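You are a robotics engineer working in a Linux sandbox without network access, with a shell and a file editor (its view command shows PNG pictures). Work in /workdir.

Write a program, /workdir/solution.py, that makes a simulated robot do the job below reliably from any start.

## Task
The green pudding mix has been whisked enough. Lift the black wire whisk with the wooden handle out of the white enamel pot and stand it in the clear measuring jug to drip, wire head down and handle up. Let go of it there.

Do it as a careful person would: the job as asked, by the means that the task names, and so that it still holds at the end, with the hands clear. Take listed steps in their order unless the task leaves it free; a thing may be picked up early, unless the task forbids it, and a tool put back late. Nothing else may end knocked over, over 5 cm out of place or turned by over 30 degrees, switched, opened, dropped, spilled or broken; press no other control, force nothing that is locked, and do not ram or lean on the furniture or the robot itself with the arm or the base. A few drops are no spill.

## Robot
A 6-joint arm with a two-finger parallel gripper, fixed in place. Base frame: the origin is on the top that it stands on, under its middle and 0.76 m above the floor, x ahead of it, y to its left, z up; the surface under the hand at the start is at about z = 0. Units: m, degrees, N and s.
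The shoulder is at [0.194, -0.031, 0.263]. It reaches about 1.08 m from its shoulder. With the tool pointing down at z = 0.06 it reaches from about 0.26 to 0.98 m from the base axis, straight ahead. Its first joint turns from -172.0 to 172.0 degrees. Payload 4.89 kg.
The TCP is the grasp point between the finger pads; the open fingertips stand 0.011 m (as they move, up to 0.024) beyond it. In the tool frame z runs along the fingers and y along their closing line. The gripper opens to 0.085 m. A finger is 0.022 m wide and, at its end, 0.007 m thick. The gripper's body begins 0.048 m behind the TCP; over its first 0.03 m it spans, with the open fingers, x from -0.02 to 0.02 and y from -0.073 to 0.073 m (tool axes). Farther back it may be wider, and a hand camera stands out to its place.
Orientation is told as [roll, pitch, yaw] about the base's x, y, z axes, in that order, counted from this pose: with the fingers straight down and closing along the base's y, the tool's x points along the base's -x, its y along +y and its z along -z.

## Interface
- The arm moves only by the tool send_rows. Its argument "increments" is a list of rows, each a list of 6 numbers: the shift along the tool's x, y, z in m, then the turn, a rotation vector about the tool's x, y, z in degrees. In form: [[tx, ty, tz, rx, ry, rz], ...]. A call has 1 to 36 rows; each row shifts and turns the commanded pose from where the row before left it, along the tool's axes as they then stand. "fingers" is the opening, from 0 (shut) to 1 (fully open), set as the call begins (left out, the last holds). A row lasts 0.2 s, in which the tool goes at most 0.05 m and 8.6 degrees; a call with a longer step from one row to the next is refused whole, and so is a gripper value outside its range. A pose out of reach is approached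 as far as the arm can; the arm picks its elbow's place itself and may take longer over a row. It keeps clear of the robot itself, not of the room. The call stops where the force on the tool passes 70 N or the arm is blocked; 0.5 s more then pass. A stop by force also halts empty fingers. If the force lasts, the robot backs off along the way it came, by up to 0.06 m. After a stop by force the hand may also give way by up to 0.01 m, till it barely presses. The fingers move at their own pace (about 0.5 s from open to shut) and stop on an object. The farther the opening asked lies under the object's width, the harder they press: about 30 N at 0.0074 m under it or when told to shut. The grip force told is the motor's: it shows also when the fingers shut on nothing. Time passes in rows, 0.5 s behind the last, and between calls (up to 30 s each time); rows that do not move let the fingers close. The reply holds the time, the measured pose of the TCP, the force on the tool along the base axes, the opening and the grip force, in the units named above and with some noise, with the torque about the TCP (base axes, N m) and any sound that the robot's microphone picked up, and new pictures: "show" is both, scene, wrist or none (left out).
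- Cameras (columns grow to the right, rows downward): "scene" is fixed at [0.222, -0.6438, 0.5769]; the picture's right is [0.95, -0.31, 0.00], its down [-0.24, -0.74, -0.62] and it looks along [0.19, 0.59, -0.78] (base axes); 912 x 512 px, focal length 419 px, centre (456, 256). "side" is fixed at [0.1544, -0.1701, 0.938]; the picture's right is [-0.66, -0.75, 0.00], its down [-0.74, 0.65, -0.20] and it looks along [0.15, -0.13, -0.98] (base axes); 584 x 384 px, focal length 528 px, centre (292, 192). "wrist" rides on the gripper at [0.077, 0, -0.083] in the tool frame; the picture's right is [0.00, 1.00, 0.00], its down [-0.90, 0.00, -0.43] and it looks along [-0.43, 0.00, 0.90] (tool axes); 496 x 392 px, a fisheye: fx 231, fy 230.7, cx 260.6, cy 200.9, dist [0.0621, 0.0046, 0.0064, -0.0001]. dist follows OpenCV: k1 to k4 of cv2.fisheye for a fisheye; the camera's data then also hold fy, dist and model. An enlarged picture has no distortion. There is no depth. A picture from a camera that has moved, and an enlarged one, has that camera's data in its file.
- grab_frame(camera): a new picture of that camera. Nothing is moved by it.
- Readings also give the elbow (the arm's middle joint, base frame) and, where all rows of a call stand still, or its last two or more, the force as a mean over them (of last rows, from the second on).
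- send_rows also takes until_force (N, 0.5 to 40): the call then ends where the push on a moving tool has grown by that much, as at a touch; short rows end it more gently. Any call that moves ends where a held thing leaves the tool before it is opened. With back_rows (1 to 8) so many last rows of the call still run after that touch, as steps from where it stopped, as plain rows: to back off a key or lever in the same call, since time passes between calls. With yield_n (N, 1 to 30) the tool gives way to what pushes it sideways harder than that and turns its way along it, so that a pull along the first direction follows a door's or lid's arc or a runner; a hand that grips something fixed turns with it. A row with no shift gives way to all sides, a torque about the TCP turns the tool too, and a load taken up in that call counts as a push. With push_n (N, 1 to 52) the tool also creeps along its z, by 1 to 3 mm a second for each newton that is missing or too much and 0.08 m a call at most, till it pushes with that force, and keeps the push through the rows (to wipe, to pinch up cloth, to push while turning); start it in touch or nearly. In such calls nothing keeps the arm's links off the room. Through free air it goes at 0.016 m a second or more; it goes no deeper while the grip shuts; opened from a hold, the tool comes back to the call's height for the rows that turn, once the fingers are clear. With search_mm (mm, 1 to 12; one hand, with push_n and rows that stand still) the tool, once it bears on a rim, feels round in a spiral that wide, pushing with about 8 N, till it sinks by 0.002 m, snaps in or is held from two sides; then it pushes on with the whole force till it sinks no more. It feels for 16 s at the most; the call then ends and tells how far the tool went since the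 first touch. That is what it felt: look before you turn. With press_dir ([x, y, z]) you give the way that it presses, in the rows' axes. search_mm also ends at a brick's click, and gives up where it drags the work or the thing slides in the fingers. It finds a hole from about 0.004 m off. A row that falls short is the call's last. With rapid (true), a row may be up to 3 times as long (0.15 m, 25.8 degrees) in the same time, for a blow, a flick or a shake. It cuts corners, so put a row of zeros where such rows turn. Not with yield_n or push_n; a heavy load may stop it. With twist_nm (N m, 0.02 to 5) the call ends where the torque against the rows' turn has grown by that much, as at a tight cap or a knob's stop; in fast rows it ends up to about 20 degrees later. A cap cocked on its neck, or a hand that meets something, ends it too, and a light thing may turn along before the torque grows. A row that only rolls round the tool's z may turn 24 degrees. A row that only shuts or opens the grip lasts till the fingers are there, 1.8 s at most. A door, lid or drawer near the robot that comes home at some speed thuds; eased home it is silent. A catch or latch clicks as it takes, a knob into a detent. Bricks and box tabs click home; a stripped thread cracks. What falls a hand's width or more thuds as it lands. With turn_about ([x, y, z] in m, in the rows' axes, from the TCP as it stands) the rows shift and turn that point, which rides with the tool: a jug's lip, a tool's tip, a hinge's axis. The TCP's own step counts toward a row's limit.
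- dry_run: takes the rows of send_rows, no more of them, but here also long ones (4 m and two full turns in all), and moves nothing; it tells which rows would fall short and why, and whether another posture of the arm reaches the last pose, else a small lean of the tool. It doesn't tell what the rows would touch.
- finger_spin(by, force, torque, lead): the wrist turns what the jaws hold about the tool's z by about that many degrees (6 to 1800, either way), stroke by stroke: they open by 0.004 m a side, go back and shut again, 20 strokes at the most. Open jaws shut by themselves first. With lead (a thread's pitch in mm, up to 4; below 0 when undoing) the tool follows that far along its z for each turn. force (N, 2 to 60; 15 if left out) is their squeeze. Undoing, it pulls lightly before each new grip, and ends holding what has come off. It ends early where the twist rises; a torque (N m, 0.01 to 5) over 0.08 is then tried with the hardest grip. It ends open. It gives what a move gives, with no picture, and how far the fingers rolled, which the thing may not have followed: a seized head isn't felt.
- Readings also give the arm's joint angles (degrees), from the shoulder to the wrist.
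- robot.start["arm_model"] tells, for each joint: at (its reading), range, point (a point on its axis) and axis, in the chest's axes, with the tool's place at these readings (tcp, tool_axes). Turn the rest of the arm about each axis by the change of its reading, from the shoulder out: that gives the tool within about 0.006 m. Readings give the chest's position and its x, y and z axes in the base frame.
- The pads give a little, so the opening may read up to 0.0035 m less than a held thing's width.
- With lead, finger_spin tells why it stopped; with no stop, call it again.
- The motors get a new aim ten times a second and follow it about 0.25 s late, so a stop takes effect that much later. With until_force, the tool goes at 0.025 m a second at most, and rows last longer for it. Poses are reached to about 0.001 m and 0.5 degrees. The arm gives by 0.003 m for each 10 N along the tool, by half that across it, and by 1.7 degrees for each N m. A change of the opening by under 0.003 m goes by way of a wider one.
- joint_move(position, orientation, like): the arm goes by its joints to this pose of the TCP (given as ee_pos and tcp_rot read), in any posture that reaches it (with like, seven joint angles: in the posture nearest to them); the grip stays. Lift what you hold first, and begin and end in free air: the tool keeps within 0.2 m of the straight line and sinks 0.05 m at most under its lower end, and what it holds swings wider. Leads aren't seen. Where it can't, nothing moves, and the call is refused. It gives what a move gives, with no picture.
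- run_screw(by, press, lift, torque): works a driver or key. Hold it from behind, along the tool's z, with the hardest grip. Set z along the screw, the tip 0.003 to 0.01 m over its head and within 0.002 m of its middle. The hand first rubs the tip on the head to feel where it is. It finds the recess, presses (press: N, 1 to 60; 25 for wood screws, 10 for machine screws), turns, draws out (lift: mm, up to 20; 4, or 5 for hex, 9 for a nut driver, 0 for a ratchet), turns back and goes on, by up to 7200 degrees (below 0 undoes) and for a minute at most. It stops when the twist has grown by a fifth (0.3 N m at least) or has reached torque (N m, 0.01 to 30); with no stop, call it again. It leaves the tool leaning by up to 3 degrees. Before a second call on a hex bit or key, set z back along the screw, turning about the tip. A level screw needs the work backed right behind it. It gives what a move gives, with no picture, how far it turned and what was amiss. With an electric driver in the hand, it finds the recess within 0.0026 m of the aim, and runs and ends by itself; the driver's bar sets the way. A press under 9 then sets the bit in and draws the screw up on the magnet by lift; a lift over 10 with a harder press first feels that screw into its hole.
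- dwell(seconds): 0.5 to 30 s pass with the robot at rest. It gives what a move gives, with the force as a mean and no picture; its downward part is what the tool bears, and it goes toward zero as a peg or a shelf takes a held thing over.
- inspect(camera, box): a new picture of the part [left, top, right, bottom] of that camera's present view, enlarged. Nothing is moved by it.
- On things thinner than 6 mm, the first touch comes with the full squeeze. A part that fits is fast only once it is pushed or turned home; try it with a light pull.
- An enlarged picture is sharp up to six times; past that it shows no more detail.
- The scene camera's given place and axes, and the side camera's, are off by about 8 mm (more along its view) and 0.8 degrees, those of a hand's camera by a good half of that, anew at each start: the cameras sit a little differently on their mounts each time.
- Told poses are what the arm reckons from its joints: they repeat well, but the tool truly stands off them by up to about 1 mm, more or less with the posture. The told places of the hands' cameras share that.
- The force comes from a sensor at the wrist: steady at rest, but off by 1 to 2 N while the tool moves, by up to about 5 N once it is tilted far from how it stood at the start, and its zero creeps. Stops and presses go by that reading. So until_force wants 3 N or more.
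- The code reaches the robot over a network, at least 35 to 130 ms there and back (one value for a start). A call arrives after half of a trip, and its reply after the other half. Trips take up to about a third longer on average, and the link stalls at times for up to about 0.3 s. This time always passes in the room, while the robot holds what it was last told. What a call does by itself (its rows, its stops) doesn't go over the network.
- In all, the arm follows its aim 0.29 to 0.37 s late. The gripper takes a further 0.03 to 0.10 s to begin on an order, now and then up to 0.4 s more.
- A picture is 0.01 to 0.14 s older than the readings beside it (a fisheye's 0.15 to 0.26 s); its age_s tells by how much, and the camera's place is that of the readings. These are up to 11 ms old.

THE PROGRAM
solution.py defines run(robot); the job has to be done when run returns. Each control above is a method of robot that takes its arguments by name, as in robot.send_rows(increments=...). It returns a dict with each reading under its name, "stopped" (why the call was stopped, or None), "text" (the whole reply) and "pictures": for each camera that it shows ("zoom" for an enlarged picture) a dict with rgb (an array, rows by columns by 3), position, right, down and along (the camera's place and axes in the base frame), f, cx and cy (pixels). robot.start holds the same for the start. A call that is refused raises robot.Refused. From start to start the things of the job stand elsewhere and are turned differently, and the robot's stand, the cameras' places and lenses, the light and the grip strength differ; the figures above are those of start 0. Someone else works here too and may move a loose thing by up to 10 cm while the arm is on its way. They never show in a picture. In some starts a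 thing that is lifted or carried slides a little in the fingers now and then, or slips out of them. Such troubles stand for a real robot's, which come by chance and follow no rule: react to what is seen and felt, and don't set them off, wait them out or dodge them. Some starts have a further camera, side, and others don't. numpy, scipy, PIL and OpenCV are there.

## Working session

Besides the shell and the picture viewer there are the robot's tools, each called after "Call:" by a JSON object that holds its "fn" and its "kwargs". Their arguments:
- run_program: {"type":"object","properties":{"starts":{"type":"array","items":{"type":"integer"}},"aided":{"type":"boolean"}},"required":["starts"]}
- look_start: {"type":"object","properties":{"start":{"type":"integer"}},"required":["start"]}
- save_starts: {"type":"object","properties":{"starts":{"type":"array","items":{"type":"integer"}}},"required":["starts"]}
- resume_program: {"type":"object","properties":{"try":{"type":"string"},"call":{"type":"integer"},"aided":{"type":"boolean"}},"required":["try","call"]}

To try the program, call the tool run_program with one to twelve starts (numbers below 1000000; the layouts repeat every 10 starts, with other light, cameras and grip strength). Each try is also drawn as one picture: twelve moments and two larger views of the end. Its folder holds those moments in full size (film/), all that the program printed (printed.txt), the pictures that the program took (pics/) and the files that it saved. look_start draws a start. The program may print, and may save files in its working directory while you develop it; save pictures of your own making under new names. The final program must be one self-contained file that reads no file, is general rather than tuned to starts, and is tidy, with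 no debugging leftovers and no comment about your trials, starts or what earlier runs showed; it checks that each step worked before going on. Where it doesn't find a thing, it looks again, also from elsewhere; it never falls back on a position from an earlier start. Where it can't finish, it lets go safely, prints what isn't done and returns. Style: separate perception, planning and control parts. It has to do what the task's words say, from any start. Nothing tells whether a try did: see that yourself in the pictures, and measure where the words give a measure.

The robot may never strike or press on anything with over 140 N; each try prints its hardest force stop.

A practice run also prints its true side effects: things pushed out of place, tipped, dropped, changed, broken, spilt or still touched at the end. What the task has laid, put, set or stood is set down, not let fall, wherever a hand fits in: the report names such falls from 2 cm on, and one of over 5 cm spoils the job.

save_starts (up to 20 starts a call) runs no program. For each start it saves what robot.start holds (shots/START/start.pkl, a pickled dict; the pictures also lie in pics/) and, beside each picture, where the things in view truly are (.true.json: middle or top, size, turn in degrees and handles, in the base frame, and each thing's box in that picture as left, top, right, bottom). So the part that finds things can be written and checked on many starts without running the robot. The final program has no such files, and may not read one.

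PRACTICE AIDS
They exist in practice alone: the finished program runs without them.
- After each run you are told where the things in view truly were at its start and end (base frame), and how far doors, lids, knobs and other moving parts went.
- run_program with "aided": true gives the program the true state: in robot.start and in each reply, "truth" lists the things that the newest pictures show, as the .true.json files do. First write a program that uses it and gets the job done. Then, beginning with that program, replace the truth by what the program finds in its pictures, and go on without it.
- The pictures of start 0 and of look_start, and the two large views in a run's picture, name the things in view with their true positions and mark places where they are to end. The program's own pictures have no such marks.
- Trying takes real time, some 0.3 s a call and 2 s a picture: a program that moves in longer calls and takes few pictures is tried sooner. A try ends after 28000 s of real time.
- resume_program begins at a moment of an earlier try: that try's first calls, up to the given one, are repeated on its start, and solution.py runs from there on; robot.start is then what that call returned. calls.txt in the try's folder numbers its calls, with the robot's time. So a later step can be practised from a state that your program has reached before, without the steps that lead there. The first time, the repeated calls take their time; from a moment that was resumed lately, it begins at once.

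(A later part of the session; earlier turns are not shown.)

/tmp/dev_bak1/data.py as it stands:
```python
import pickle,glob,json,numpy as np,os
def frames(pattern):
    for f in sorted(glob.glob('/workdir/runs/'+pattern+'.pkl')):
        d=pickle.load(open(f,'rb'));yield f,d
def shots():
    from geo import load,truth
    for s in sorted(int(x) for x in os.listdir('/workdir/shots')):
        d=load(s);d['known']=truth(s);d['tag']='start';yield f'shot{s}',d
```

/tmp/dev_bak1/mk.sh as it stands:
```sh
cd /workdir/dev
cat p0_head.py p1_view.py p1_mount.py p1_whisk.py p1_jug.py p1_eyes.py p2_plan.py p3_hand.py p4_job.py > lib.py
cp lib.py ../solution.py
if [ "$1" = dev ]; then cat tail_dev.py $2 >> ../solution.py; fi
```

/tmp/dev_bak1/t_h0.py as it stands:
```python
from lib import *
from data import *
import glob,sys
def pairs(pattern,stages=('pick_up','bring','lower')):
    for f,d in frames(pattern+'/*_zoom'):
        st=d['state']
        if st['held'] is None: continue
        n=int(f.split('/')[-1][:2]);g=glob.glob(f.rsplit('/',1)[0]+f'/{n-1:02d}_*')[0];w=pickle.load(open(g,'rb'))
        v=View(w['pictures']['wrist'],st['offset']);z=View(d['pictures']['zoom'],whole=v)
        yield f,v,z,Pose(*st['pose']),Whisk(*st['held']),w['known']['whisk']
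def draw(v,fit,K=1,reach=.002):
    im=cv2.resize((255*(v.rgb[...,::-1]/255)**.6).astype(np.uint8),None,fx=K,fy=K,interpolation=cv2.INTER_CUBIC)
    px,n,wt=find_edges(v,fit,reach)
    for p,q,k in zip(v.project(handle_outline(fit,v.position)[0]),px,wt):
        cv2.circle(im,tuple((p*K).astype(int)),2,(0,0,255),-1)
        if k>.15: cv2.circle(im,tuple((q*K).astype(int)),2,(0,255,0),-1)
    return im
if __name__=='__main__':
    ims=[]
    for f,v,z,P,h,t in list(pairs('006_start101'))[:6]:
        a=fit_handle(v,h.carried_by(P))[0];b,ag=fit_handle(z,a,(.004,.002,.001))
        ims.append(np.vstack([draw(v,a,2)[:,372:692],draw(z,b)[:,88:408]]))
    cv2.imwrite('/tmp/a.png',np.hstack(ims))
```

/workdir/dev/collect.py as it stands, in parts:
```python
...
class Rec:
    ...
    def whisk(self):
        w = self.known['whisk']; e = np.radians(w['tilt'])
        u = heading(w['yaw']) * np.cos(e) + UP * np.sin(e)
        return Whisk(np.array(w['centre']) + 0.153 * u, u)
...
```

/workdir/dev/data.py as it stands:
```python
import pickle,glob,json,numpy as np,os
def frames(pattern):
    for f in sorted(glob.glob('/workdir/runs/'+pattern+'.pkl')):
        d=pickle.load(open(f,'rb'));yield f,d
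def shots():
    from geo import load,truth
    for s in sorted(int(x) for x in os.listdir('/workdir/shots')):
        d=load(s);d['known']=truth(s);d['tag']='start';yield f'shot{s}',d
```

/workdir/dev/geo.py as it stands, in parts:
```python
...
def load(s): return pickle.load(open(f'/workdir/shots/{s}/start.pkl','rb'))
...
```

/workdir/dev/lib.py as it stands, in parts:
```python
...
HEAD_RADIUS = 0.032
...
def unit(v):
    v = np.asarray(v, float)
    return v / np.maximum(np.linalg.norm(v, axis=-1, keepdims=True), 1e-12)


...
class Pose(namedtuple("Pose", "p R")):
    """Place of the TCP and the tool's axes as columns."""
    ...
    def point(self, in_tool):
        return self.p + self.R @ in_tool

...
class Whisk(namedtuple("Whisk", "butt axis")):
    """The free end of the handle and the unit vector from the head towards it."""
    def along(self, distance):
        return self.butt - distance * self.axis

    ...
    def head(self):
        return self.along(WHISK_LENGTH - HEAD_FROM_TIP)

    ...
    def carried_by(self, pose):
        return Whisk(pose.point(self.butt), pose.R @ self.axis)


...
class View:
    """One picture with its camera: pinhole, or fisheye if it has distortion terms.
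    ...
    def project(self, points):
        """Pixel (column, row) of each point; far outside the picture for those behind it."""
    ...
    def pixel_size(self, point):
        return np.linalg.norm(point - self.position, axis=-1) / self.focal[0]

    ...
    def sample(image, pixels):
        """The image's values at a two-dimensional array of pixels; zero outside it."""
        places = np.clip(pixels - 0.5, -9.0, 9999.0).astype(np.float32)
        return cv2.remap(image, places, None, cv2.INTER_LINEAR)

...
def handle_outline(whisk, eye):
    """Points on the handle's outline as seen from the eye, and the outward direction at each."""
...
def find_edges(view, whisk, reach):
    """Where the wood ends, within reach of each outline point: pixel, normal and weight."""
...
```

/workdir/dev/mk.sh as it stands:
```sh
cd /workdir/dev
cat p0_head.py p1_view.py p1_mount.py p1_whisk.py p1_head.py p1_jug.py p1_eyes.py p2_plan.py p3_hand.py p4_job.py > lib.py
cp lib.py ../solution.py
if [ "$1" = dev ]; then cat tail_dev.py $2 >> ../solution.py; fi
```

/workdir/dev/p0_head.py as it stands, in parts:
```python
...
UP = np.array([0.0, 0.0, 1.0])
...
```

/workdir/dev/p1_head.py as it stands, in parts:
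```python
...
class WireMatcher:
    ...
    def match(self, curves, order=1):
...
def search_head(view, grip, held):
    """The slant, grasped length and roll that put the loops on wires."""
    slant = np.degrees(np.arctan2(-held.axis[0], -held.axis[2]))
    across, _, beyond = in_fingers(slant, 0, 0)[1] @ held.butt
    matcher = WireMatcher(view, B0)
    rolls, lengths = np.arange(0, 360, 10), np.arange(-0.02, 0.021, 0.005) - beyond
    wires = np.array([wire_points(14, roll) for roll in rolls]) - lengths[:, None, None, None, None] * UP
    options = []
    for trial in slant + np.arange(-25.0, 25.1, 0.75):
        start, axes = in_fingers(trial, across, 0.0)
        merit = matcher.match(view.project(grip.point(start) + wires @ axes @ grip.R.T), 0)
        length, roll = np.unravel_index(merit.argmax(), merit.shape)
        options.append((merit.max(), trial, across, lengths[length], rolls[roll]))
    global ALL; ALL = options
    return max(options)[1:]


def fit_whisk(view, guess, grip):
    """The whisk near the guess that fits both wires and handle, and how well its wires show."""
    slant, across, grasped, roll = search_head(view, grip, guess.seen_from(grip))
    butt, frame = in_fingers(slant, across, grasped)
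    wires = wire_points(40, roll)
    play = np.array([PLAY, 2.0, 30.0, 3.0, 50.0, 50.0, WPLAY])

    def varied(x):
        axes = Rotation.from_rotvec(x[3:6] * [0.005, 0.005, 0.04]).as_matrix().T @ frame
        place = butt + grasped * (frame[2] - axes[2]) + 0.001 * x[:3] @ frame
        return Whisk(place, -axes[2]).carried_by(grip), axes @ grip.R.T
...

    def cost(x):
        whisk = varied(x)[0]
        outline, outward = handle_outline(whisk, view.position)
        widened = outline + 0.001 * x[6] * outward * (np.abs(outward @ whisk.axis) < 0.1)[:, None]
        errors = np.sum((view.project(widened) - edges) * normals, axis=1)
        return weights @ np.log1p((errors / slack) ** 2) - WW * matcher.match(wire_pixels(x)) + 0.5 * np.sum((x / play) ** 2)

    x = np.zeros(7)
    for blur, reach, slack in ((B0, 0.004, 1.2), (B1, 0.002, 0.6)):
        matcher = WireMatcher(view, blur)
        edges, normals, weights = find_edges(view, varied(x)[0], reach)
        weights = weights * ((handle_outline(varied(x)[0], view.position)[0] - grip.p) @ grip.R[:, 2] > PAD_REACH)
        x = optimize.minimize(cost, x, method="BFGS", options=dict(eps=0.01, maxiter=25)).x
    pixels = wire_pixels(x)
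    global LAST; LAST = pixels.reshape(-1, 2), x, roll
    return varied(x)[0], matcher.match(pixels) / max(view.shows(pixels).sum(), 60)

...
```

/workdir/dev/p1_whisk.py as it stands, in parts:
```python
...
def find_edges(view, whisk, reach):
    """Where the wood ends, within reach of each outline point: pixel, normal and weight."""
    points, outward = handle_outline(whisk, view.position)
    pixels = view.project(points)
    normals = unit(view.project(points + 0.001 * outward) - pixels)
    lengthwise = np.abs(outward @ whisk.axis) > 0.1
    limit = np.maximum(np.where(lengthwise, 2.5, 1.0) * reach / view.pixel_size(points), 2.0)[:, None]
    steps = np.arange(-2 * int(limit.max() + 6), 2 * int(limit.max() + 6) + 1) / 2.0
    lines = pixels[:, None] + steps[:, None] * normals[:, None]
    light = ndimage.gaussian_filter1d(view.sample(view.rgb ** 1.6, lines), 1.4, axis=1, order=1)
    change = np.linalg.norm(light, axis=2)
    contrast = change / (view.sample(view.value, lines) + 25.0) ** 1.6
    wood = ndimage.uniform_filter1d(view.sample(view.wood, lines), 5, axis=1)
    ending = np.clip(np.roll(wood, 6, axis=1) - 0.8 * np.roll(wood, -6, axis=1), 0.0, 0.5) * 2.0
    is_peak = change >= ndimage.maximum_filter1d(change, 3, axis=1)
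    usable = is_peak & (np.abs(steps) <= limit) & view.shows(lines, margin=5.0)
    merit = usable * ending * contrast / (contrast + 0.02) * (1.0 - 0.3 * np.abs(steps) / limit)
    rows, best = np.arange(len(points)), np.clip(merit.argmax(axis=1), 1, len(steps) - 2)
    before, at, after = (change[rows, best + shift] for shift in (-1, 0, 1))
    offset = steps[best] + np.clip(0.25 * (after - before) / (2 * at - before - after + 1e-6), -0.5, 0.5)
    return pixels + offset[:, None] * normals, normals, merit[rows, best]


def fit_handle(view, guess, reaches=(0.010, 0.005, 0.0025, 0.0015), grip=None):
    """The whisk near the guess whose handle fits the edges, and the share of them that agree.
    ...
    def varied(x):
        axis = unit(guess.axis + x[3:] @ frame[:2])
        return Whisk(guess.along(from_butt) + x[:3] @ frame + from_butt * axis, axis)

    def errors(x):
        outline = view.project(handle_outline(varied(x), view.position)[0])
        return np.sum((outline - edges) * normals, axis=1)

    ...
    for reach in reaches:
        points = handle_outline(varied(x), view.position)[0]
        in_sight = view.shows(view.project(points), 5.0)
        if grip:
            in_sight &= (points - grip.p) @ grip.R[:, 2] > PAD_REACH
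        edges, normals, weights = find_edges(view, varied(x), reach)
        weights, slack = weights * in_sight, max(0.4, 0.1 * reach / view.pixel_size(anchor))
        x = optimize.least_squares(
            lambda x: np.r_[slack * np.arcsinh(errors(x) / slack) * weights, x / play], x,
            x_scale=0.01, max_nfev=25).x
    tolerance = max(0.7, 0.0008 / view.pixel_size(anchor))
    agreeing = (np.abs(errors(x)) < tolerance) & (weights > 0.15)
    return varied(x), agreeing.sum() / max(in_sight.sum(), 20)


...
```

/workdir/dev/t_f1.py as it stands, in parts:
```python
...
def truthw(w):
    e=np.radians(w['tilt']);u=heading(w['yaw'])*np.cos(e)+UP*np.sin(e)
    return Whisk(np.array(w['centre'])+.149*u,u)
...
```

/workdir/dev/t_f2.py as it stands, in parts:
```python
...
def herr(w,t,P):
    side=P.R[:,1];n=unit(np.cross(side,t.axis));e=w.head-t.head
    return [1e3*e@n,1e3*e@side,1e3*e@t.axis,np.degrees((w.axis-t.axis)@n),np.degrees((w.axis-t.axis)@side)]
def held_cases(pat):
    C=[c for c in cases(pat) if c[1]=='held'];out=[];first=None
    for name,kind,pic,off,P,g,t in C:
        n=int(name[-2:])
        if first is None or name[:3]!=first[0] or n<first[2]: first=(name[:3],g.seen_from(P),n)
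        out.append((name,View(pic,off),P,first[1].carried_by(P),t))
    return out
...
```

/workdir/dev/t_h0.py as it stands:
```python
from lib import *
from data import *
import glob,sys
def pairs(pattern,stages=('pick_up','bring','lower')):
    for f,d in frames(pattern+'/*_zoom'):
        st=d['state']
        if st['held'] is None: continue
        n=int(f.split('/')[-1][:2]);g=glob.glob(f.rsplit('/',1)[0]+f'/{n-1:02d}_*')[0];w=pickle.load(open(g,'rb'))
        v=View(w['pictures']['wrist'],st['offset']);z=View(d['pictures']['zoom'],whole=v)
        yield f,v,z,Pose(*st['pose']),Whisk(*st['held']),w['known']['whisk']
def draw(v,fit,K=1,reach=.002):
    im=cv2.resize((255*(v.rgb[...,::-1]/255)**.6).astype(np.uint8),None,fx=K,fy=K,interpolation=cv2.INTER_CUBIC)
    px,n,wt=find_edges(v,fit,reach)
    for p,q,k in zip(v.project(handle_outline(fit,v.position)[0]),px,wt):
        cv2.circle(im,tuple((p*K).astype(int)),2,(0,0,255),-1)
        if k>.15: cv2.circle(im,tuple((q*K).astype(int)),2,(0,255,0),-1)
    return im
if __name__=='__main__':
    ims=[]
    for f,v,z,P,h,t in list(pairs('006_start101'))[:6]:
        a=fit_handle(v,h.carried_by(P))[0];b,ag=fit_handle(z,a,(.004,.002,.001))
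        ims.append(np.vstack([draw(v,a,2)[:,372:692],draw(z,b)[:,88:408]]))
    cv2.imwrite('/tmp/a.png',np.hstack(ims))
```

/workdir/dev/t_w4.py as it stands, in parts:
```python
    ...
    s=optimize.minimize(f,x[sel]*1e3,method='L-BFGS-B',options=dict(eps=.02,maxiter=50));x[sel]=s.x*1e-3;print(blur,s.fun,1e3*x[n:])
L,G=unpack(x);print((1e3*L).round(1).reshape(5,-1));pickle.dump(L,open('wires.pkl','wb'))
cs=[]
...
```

```bash
cd /workdir/dev && python3 - <<'E'
import pickle,re,numpy as np
L=pickle.load(open('wires.pkl','rb'))*1e4
rows=[]
for l in np.round(L).astype(int):
    p=['(%d, %d, %d)'%tuple(q) for q in l]
    rows.append('    ['+', '.join(p[:5])+',\n     '+', '.join(p[5:])+']')
tab='WIRE_LOOPS = 0.0001 * np.array([  # points on each: two offsets from the axis, distance from the butt\n'+',\n'.join(rows)+'])\n'
s=open('p0_head.py').read();s=re.sub(r'WIRE_LOOPS = .*?\]\]\)\n',tab,s,flags=re.S);open('p0_head.py','w').write(s)
s=open('t_f1.py').read().replace("*np.cos(e)+UP","*abs(np.cos(e))+UP");open('t_f1.py','w').write(s)
E
sh mk.sh dev; python3 t_f2.py; grep -E "plan_placing|held_whisk" ../runs/007_start107/dev.log | cut -c1-150
```

```text
107/16 [ 45.1   0.3 -15.2 -10.7  -0.5] 0.04 [-0.1 -0.4 -1.8 -0.3 -0.1 -0.4  1. ] 90 guess [ 8.   0.1 -1.2 -1.5 -0.4] 2.5993311441840445
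107/18 [ 46.2  -1.1 -14.4 -11.2  -0.2] 0.04 [-0.6 -0.7 -1.8 -0.3 -0.2 -0.4  1. ] 90 guess [ 8.4 -1.  -0.8 -2.  -0.1] 1.2083666857417796
107/28 [ 47.3  -1.1 -12.5 -12.   -0.1] 0.04 [-0.1 -0.6 -2.8 -0.4 -0.8 -0.4  0.9] 90 guess [ 9.4 -1.2 -0.4 -2.6 -0. ] 0.16700563715731143
61 median [ 3.1 -1.1 -2.1 -0.6  0.1 16. ] std [9.4 1.  2.7 2.4 0.3 3.6] max [47.3  3.  15.2 12.   0.6 21.3] min score 4.0 0.63s
16 held_whisk 0.1s ([-27.0, 0.2, -26.9], 'slant 42.8', 'tip', [178.2, -1.6, 194.7], ('elev 47.3', [0.5, 1.4, -3.1]))
16 plan_placing 0.2s Placing(yaw=135, lean_to=135, first_lean=np.float64(21.40580404783051), stand_off=array([-0.00958713, -0.10958142,  0.        ]))
18 held_whisk 0.2s ([-27.9, -0.4, -27.2], 'slant 43.2', 'tip', [178.9, -1.4, 192.8], ('elev 68.4', [0.1, 2.4, -0.9]))
20 held_whisk 0.2s ([-26.8, -0.1, -27.7], 'slant 42.4', 'tip', [176.7, -1.7, 195.4], ('elev 89.3', [-0.6, 3.1, -0.1]))
24 held_whisk 0.1s ([-21.0, -0.1, -25.8], 'slant 38.2', 'tip', [165.7, -3.3, 211.5], ('elev 85.8', [-6.1, 9.0, -5.9]))
28 held_whisk 0.1s ([-24.4, -0.1, -28.5], 'slant 40.4', 'tip', [171.3, -2.1, 201.5], ('elev 87.8', [-2.6, 5.5, -1.7]))
```

View /tmp/a.png

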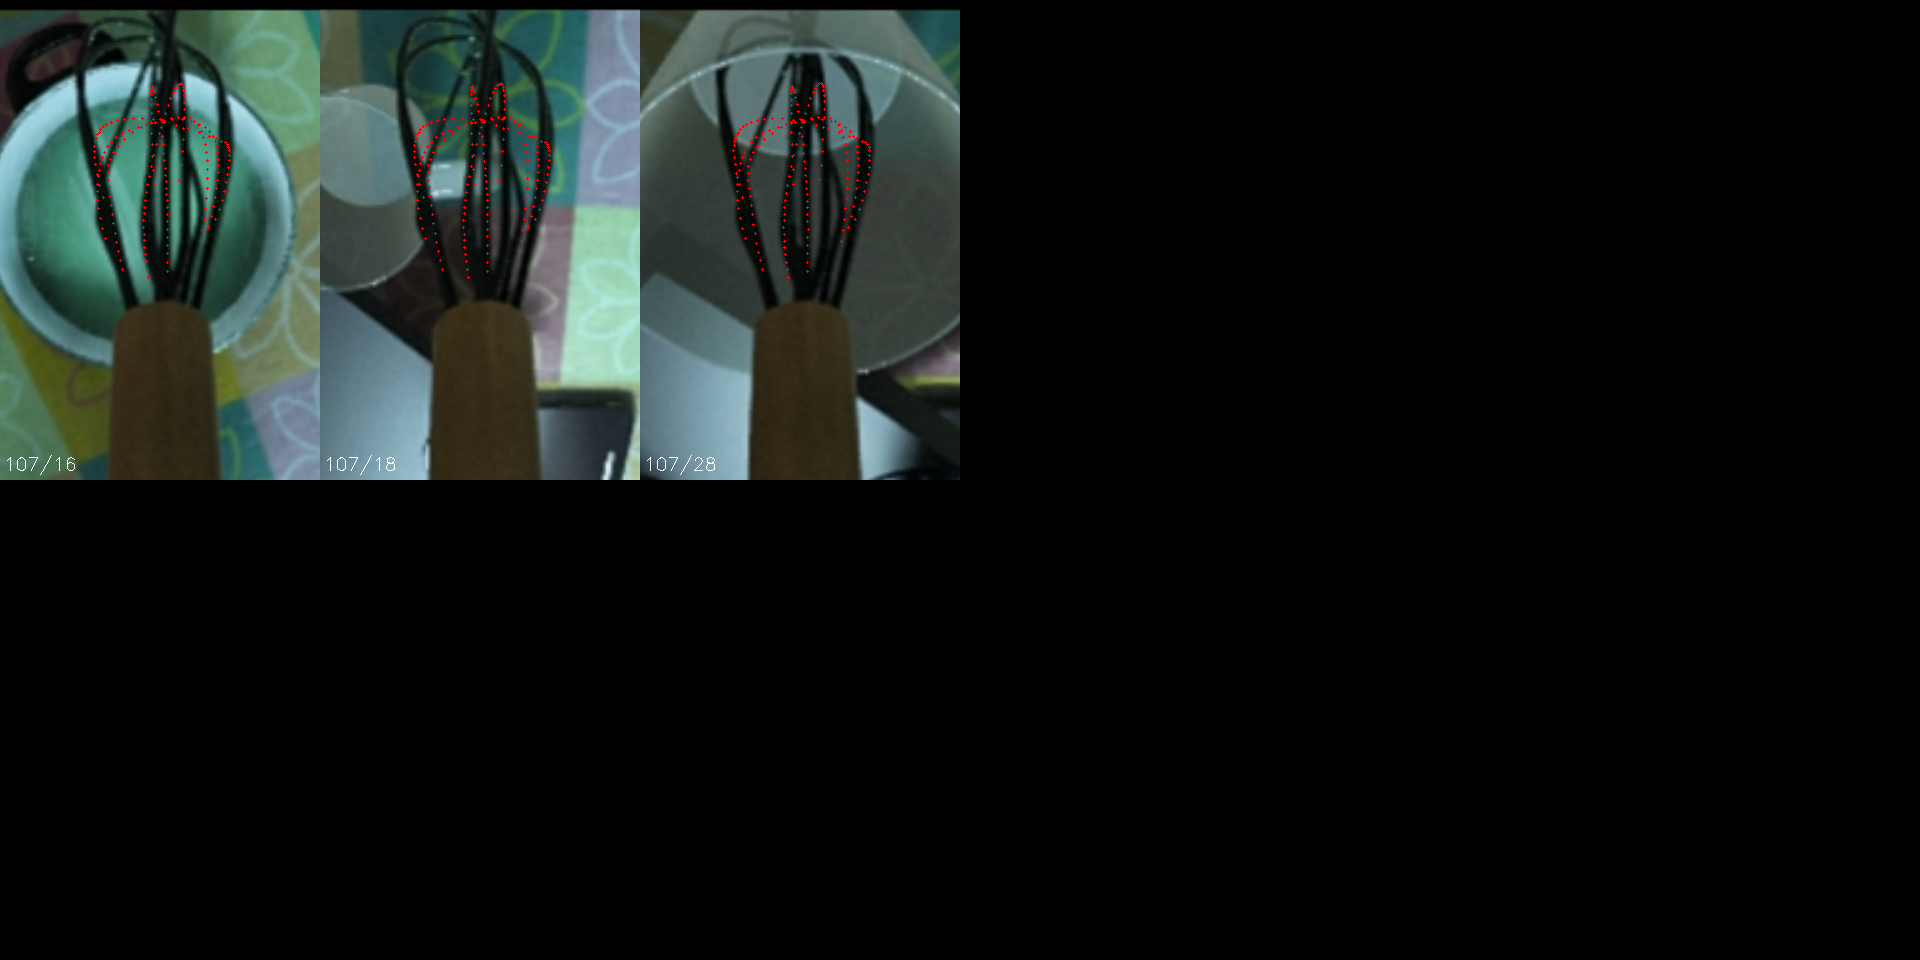

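```bash
cd /workdir/dev && python3 - <<'E'
s=open('p1_head.py').read()
s=s.replace('''        merit = matcher.match(view.project(grip.point(start) + wires @ axes @ grip.R.T), 0)
        length, roll = np.unravel_index(merit.argmax(), merit.shape)
        options.append((merit.max(), trial, across, lengths[length], rolls[roll]))''','''        curves = view.project(grip.point(start) + wires @ (axes @ grip.R.T))
        merit = np.array([matcher.match(curves + [shift, 0.0], 0) for shift in SHIFTS])
        shift, length, roll = np.unravel_index(merit.argmax(), merit.shape)
        options.append((merit.max(), trial, across, lengths[length], rolls[roll], SHIFTS[shift]))''')
s=s.replace("slant, across, grasped, roll = search","slant, across, grasped, roll, shift = search").replace("    x = np.zeros(7)\n","    x = np.zeros(7); x[3] = -shift\n")
s+="SHIFTS=(-2,0,2)\n"
open('p1_head.py','w').write(s)
E
sh mk.sh dev; cat > t_f3.py <<'E'
from t_f2 import *
C=held_cases('007_start107')
for name,v,P,g,t in C:
    w,sc=fit_whisk(v,g,P);o=np.array(lib.ALL);k=[i for i in range(1,len(o)-1) if o[i,0]>=o[max(i-3,0):i+4,0].max()];k=sorted(k,key=lambda i:-o[i,0])[:3]
    print(name,np.array(herr(w,t,P)),'%.2f'%sc,lib.LAST[1],(o[k]*[1,1,1e3,1e3,1,1]).round(1).tolist())
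E
python3 t_f3.py; python3 t_f2.py
```

```text
107/16 [ 2.2 -1.  -2.6  0.8 -0.1] 0.15 [-2.6 -0.2 -3.7  1.2  3.6  1.1  0.1] [[8.8, 42.9, -1.7, 33.2, 10.0, -2.0], [4.4, 32.4, -1.7, 18.2, 90.0, 0.0], [1.9, 53.4, -1.7, 58.2, 70.0, -2.0]]
107/18 [ 3.1 -2.3 -2.1  0.2  0.2] 0.15 [-2.7 -0.6  1.1  1.   0.6  1.2  0.2] [[8.5, 43.6, -1.7, 38.2, 10.0, -2.0], [4.0, 32.4, -1.7, 18.2, 90.0, 0.0], [3.4, 48.1, -1.7, 53.2, 10.0, 2.0]]
107/20 [ 2.5 -2.1  0.1 -0.5  0.2] 0.15 [-0.8 -0.4 -5.5  1.   2.3  1.1  0. ] [[7.9, 42.9, -1.7, 33.2, 10.0, -2.0], [3.6, 48.9, -1.7, 53.2, 10.0, 2.0], [3.5, 33.1, -1.7, 23.2, 190.0, -2.0]]
107/24 [ 4.1 -1.6 -1.8 -0.8  0.2] 0.17 [-1.9 -0.6 -4.5  0.8  2.7  1.2  0.2] [[10.0, 42.9, -1.7, 33.2, 10.0, -2.0], [3.9, 32.4, -1.7, 18.2, 90.0, 0.0], [3.4, 48.1, -1.7, 53.2, 10.0, 2.0]]
107/28 [ 3.9 -2.4  0.6 -1.1  0.3] 0.12 [ 0.1 -0.4 -1.2  1.   0.8  1.2 -0. ] [[7.2, 42.9, -1.7, 38.2, 10.0, -2.0], [4.4, 32.4, -1.7, 18.2, 90.0, 0.0], [2.5, 58.6, -1.7, 58.2, 10.0, 2.0]]
61 median [ 3.  -1.1 -2.1 -0.5  0.1 16. ] std [1.4 1.  0.8 0.5 0.3 2.5] max [ 5.8  3.   3.6  1.5  0.6 21.3] min score 9.0 0.87s
```

```bash
cd /workdir/dev && cat > t_e1.py <<'E'
from t_f2 import *
import t_h0
R=[]
for s in ('006_start100','006_start104','007_start101','007_start103','007_start105','007_start106','007_start107','007_start109'):
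    L=list(t_h0.pairs(s));h0=L[0][4]
    for f,v,z,P,h,t in L[1:5:2]:
        w,sc=fit_whisk(v,h0.carried_by(P),P);R.append((f[-40:],z.rgb.astype(np.uint8),z,w,P))
rows=[]
for name,_,z,w,P in R:
    pts,out=handle_outline(w,z.position);st=np.linspace(-.002,.002,81)
    idx=np.r_[np.arange(12,20),np.arange(32,40)]
    lines=z.project(pts[idx,None]+st[:,None]*out[idx,None])
    im=(255*(z.sample(z.rgb,lines)[...,::-1]/255)**.7).astype(np.uint8);im=cv2.resize(im,None,fx=3,fy=20,interpolation=0)
    e,n,wt=find_edges(z,w,.0015);off=np.sum((e-z.project(pts))*n,1)*z.pixel_size(pts)
    for k,i in enumerate(idx): cv2.circle(im,(int((off[i]+.002)/.004*243),k*20+10),2,(0,0,255),-1)
    im[::20,121]=255;im[:,-3:]=0;im[-3:]=0;rows.append(im)
cv2.imwrite('/tmp/a.png',np.vstack([np.hstack(rows[:8]),np.hstack(rows[8:])]))
E
python3 t_e1.py
```

```text
(no output)
```

View /tmp/a.png

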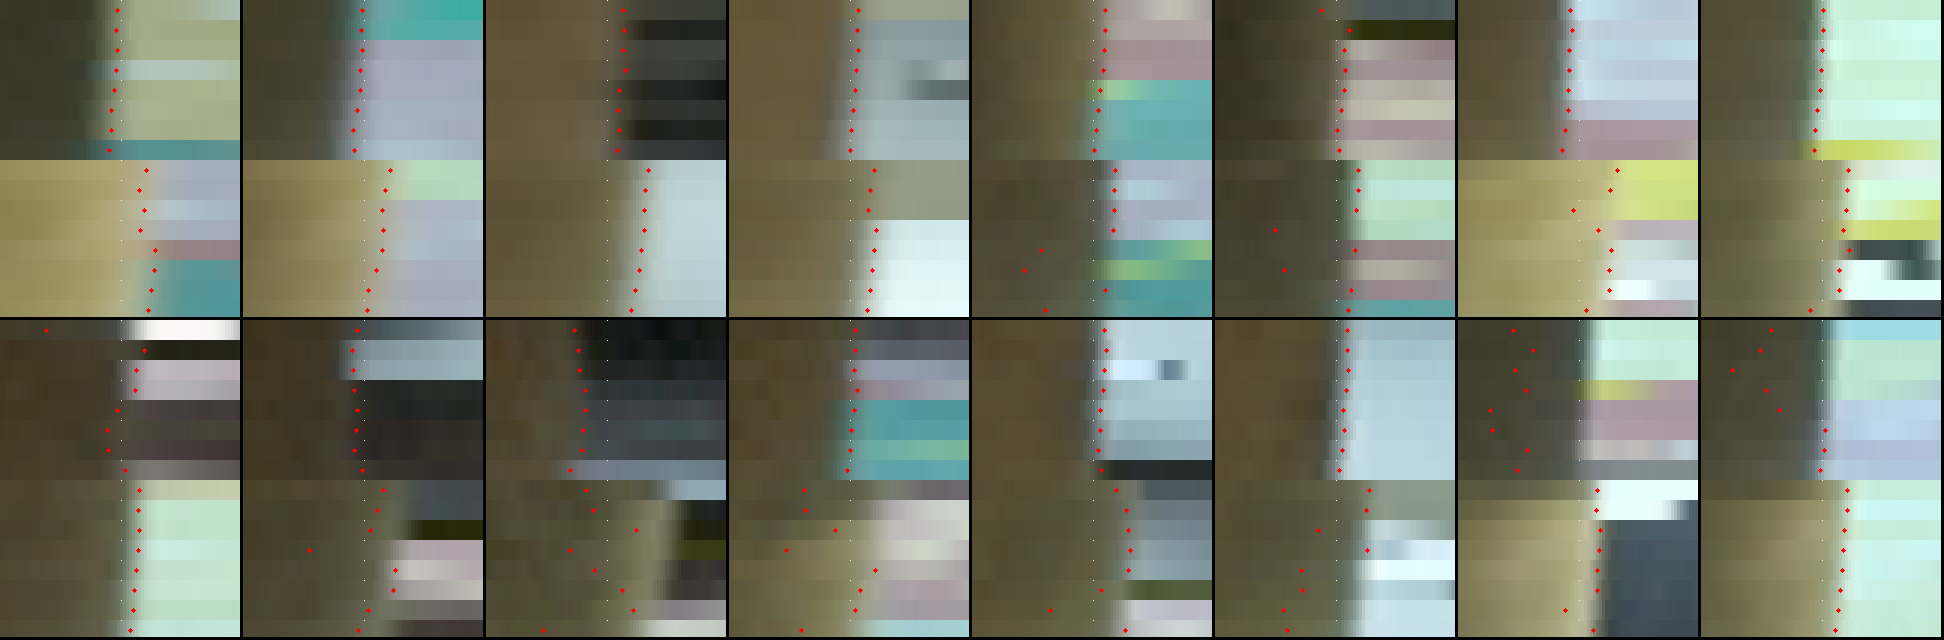

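```bash
cd /workdir/dev && python3 - <<'E'
def sub(f,a,b):
    s=open(f).read(); assert a in s,(f,a); open(f,'w').write(s.replace(a,b))
sub('p1_whisk.py','''    steps = np.arange(-2 * int(limit.max() + 6), 2 * int(limit.max() + 6) + 1) / 2.0
''','''    sheen = int(2 * max(3.0, SHEEN / np.median(view.pixel_size(points))))
    steps = np.arange(-2 * int(limit.max()) - 2 * sheen, 2 * int(limit.max()) + 2 * sheen + 1) / 2.0
''')
sub('p1_whisk.py','''    wood = ndimage.uniform_filter1d(view.sample(view.wood, lines), 5, axis=1)
    ending = np.clip(np.roll(wood, 6, axis=1) - 0.8 * np.roll(wood, -6, axis=1), 0.0, 0.5) * 2.0
''','''    wood = ndimage.uniform_filter1d(view.sample(view.wood, lines), sheen - 1, axis=1)
    ending = np.clip(np.roll(wood, sheen, axis=1) - 0.8 * np.roll(wood, -sheen, axis=1), 0.0, 0.5) * 2.0
''')
sub('p1_whisk.py','''    rows, best = np.arange(len(points)), np.clip(merit.argmax(axis=1), 1, len(steps) - 2)''','''    rows, best = np.arange(len(points)), np.clip((merit * contrast ** CP).argmax(axis=1), 1, len(steps) - 2)''')
sub('p1_whisk.py','''            lambda x: np.r_[slack * np.arcsinh(errors(x) / slack) * weights, x / play], x,''','''            lambda x: np.r_[slack * np.arcsinh(errors(x) / slack) * weights, x / play, 0.0 if grip else RW * np.arcsinh(raised(varied(x)) / 0.005)], x,''')
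open('p1_whisk.py','a').write('''

def raised(whisk):
    """How far the head is above where it would rest on the counter or the floor of a vessel."""
    return whisk.head[2] - HEAD_RADIUS - 0.025 * whisk.axis[2]

SHEEN, CP, RW = 0.002, 0.5, 1.0
''')
E
sh mk.sh dev; cat > t_e2.py <<'E'
from t_f2 import *
C=[];cnt={}
for f in sorted(glob.glob('/workdir/runs/00[67]*/*_zoom.pkl')):
    n=int(f.split('/')[-1].split('_')[0]);run=f.split('/')[-2];d=pickle.load(open(f,'rb'));st=d['state']
    kind='held' if st['held'] is not None else f.split('/')[-1].split('_')[1][:4]
    cnt[run,kind]=cnt.get((run,kind),0)+1
    if cnt[run,kind]>3: continue
    w=pickle.load(open(glob.glob(f.rsplit('/',1)[0]+f'/{n-1:02d}_*')[0],'rb'))
    P=Pose(*st['pose']);g=Whisk(*st['held']).carried_by(P) if kind=='held' else Whisk(*st['whisk'])
    v=View(w['pictures']['wrist'],st['offset']);C.append((kind,v,View(d['pictures']['zoom'],whole=v),P,g,truthw(w['known']['whisk'])))
def err(w,t,P):
    side=unit(np.cross(UP,t.axis)) if t.elevation<75 else P.R[:,1]*np.sign(1);n=unit(np.cross(side,t.axis));e=w.along(.04)-t.along(.04)
    return [1e3*e@n,1e3*e@t.axis,1e3*(w.head-t.head)@n]
for sh,cp,rw in eval(sys.argv[1]):
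    lib.SHEEN,lib.CP,lib.RW=sh,cp,rw;E={}
    for kind,v,z,P,g,t in C:
        grip=P if kind=='held' else None
        a=fit_handle(v,g,grip=grip)[0];b=fit_handle(z,a,(.004,.002,.001),grip)[0]
        E.setdefault(kind,[]).append(err(a,t,P)+err(b,t,P))
    print(sh,cp,rw)
    for k,e in E.items(): print('   ',k,'native',np.mean(e,0)[:3],np.std(e,0)[:3],'zoom',np.mean(e,0)[3:],np.std(e,0)[3:])
E
time python3 t_e2.py "[(0,0,0),(.002,0,0),(.002,.5,0),(.003,1,0),(.002,.5,1),(.002,.5,3)]"
```

```text
0 0 0
    find native [12.1 -6.4  9.4] [29.3 12.3 18.6] zoom [ 7.  -4.9 10. ] [27.  11.3 24.7]
    appr native [-1.2 -0.   4. ] [1.2 3.3 7.8] zoom [-2.4  0.3  5.4] [0.8 3.4 7.1]
    pick native [-0.6 -2.7  9.2] [0.7 2.9 7.4] zoom [-0.6 -2.4  8.8] [0.6 2.7 7. ]
    held native [-0.  -2.3  5.3] [ 3.4  3.2 11.7] zoom [-0.4 -2.8  6.9] [ 3.2  4.9 13.5]
    chec native [-1.1 -2.9 13.6] [6.8 2.  6.5] zoom [-1.1 -1.8 11. ] [6.8 2.5 9.4]
0.002 0 0
    find native [12.1 -6.4  9.4] [29.3 12.3 18.6] zoom [ 7.3 -5.2 11.8] [27.8 11.9 25.8]
    appr native [-1.2 -0.   4. ] [1.2 3.3 7.8] zoom [-2.6  0.4  5.4] [0.7 3.2 6.9]
    pick native [-0.7 -2.6  9. ] [0.6 2.8 7.5] zoom [-0.4 -2.3  8.3] [0.6 2.7 6.7]
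    held native [-0.1 -1.7  4.1] [3.5 2.2 9.8] zoom [-0.7 -0.4  2.2] [3.4 1.3 8.5]
    chec native [-1.1 -2.9 13.6] [6.8 2.  6.5] zoom [-1.2 -2.2 12.1] [6.7 1.7 8. ]
0.002 0.5 0
    find native [12.1 -6.4  9.4] [29.3 12.3 18.5] zoom [ 7.5 -3.3  0.1] [27.3 11.9 16.3]
    appr native [-1.1 -0.1  4. ] [1.2 3.3 7.8] zoom [-2.6  1.2  3.8] [0.7 2.5 4.5]
    pick native [-0.7 -2.4  8.7] [0.7 3.  7.9] zoom [-0.4 -2.1  7.9] [0.7 2.8 6.8]
    held native [-0.1 -1.9  4.4] [3.5 2.  8.9] zoom [-0.7 -0.4  2.2] [3.5 1.3 8.7]
    chec native [-1.1 -2.9 13.6] [6.8 2.1 6.3] zoom [-1.2 -1.1  9.1] [6.7 2.2 9.2]
0.003 1 0
    find native [12. -7. 13.] [29.3 12.  16.8] zoom [ 7.5 -3.7  2.4] [27.2 11.8 19.8]
    appr native [-1.1 -0.1  4. ] [1.2 3.3 7.8] zoom [-2.6  1.2  3.8] [0.7 2.5 4.5]
    pick native [-0.6 -2.2  8.2] [0.6 3.1 7.5] zoom [-0.4 -2.   7.6] [0.7 2.9 6.9]
    held native [-0.2 -1.3  3. ] [3.6 2.5 8.9] zoom [-0.7 -0.   1.2] [ 3.5  2.9 10.3]
    chec native [-1.1 -2.9 13.6] [6.8 2.1 6.3] zoom [-1.2 -0.5  7.3] [6.7 2.4 9.5]
0.002 0.5 1
    find native [15.9 -6.2 -0.4] [27.6 12.5  1.7] zoom [ 7.2 -3.3  0.9] [26.5 11.8  2. ]
    appr native [-0.7 -0.2  3.7] [1.  3.3 7.3] zoom [-2.4  1.1  3.6] [0.9 2.5 4.5]
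    pick native [-0.2 -2.2  7.5] [0.8 3.1 7.4] zoom [-0.2 -2.   7.1] [0.7 2.8 6.7]
    held native [-0.1 -1.9  4.4] [3.5 2.  8.9] zoom [-0.7 -0.4  2.2] [3.5 1.3 8.7]
    chec native [-1.2 -1.9 10.2] [7.5 2.  8. ] zoom [-1.1 -0.5  7.2] [6.7 2.4 9.4]
0.002 0.5 3
    find native [15.9 -6.2 -0.5] [27.6 12.5  1.6] zoom [ 7.7 -3.2 -0.3] [26.4 11.8  1.4]
    appr native [-0.2  1.  -0.3] [1.2 0.7 0.5] zoom [-1.8  1.6  1.1] [1.4 0.8 1.1]
    pick native [ 2.2 -0.9 -0.5] [4.2 2.6 0.8] zoom [ 2.3 -0.8 -0.5] [4.1 2.6 0.8]
    held native [-0.1 -1.9  4.4] [3.5 2.  8.9] zoom [-0.7 -0.4  2.2] [3.5 1.3 8.7]
    chec native [ 2.6  0.2 -3. ] [12.7  4.1 10.6] zoom [-0.5  1.6  0.2] [6.9 2.2 8. ]
real	0m45.134s
user	0m43.888s
sys	0m1.207s
```

```bash
cd /workdir/dev && cat > t_e3.py <<'E'
import sys;sys.argv=['','[]']
from t_e2 import *
from t_h0 import draw
ims=[]
for i,(kind,v,z,P,g,t) in enumerate(C):
    if kind=='held': continue
    a=fit_handle(v,g)[0];b,ag=fit_handle(z,a,(.004,.002,.001));e=err(b,t,P)
    if (abs(e[2])>9 or abs(e[0])>6) and kind!='chec':
        print(i,kind,np.array(e),ag,np.array(err(g,t,P)));im=draw(z,b)
        for q in z.project(handle_outline(t,z.position)[0]): cv2.circle(im,tuple(q.astype(int)),1,(255,128,0),-1)
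        ims.append(im)
ims=(ims+[0*ims[0]]*8)[:8];cv2.imwrite('/tmp/a.png',np.vstack([np.hstack(ims[:4]),np.hstack(ims[4:])]))
E
python3 t_e3.py
```

```text
0 find [-6.3  2.3  0.6] 1.0 [0.7 7.  0.7]
7 find [-6.2  1.7  1. ] 1.0 [ 35.1 -10.6  -2. ]
16 pick [ 0.1 -5.6 17. ] 0.9074074074074074 [-1.8  0.9  0. ]
28 find [-6.1  2.7  2.2] 0.9814814814814815 [-8.8 17.6 10. ]
42 find [ 8.8 -2.  -0.8] 0.24074074074074073 [25.3 -8.5 -2.1]
49 find [ 32.7 -21.5  -3.7] 0.0 [ 32.5 -21.7  -5.5]
50 appr [-2.7 -6.6 17.3] 0.9814814814814815 [-5.9 -3.3 24.5]
51 pick [ 1.  -8.5 22. ] 0.8333333333333334 [-2.5 -7.5 19. ]
56 find [ 83.2 -33.4   2. ] 0.7962962962962963 [ 50.2 -22.3  -6.4]
63 find [-6.5  3.   2.9] 1.0 [-3.8 -6.2 -0.7]
72 pick [-0.6 -4.  11.8] 0.9629629629629629 [-1.  -6.1 21.5]
```

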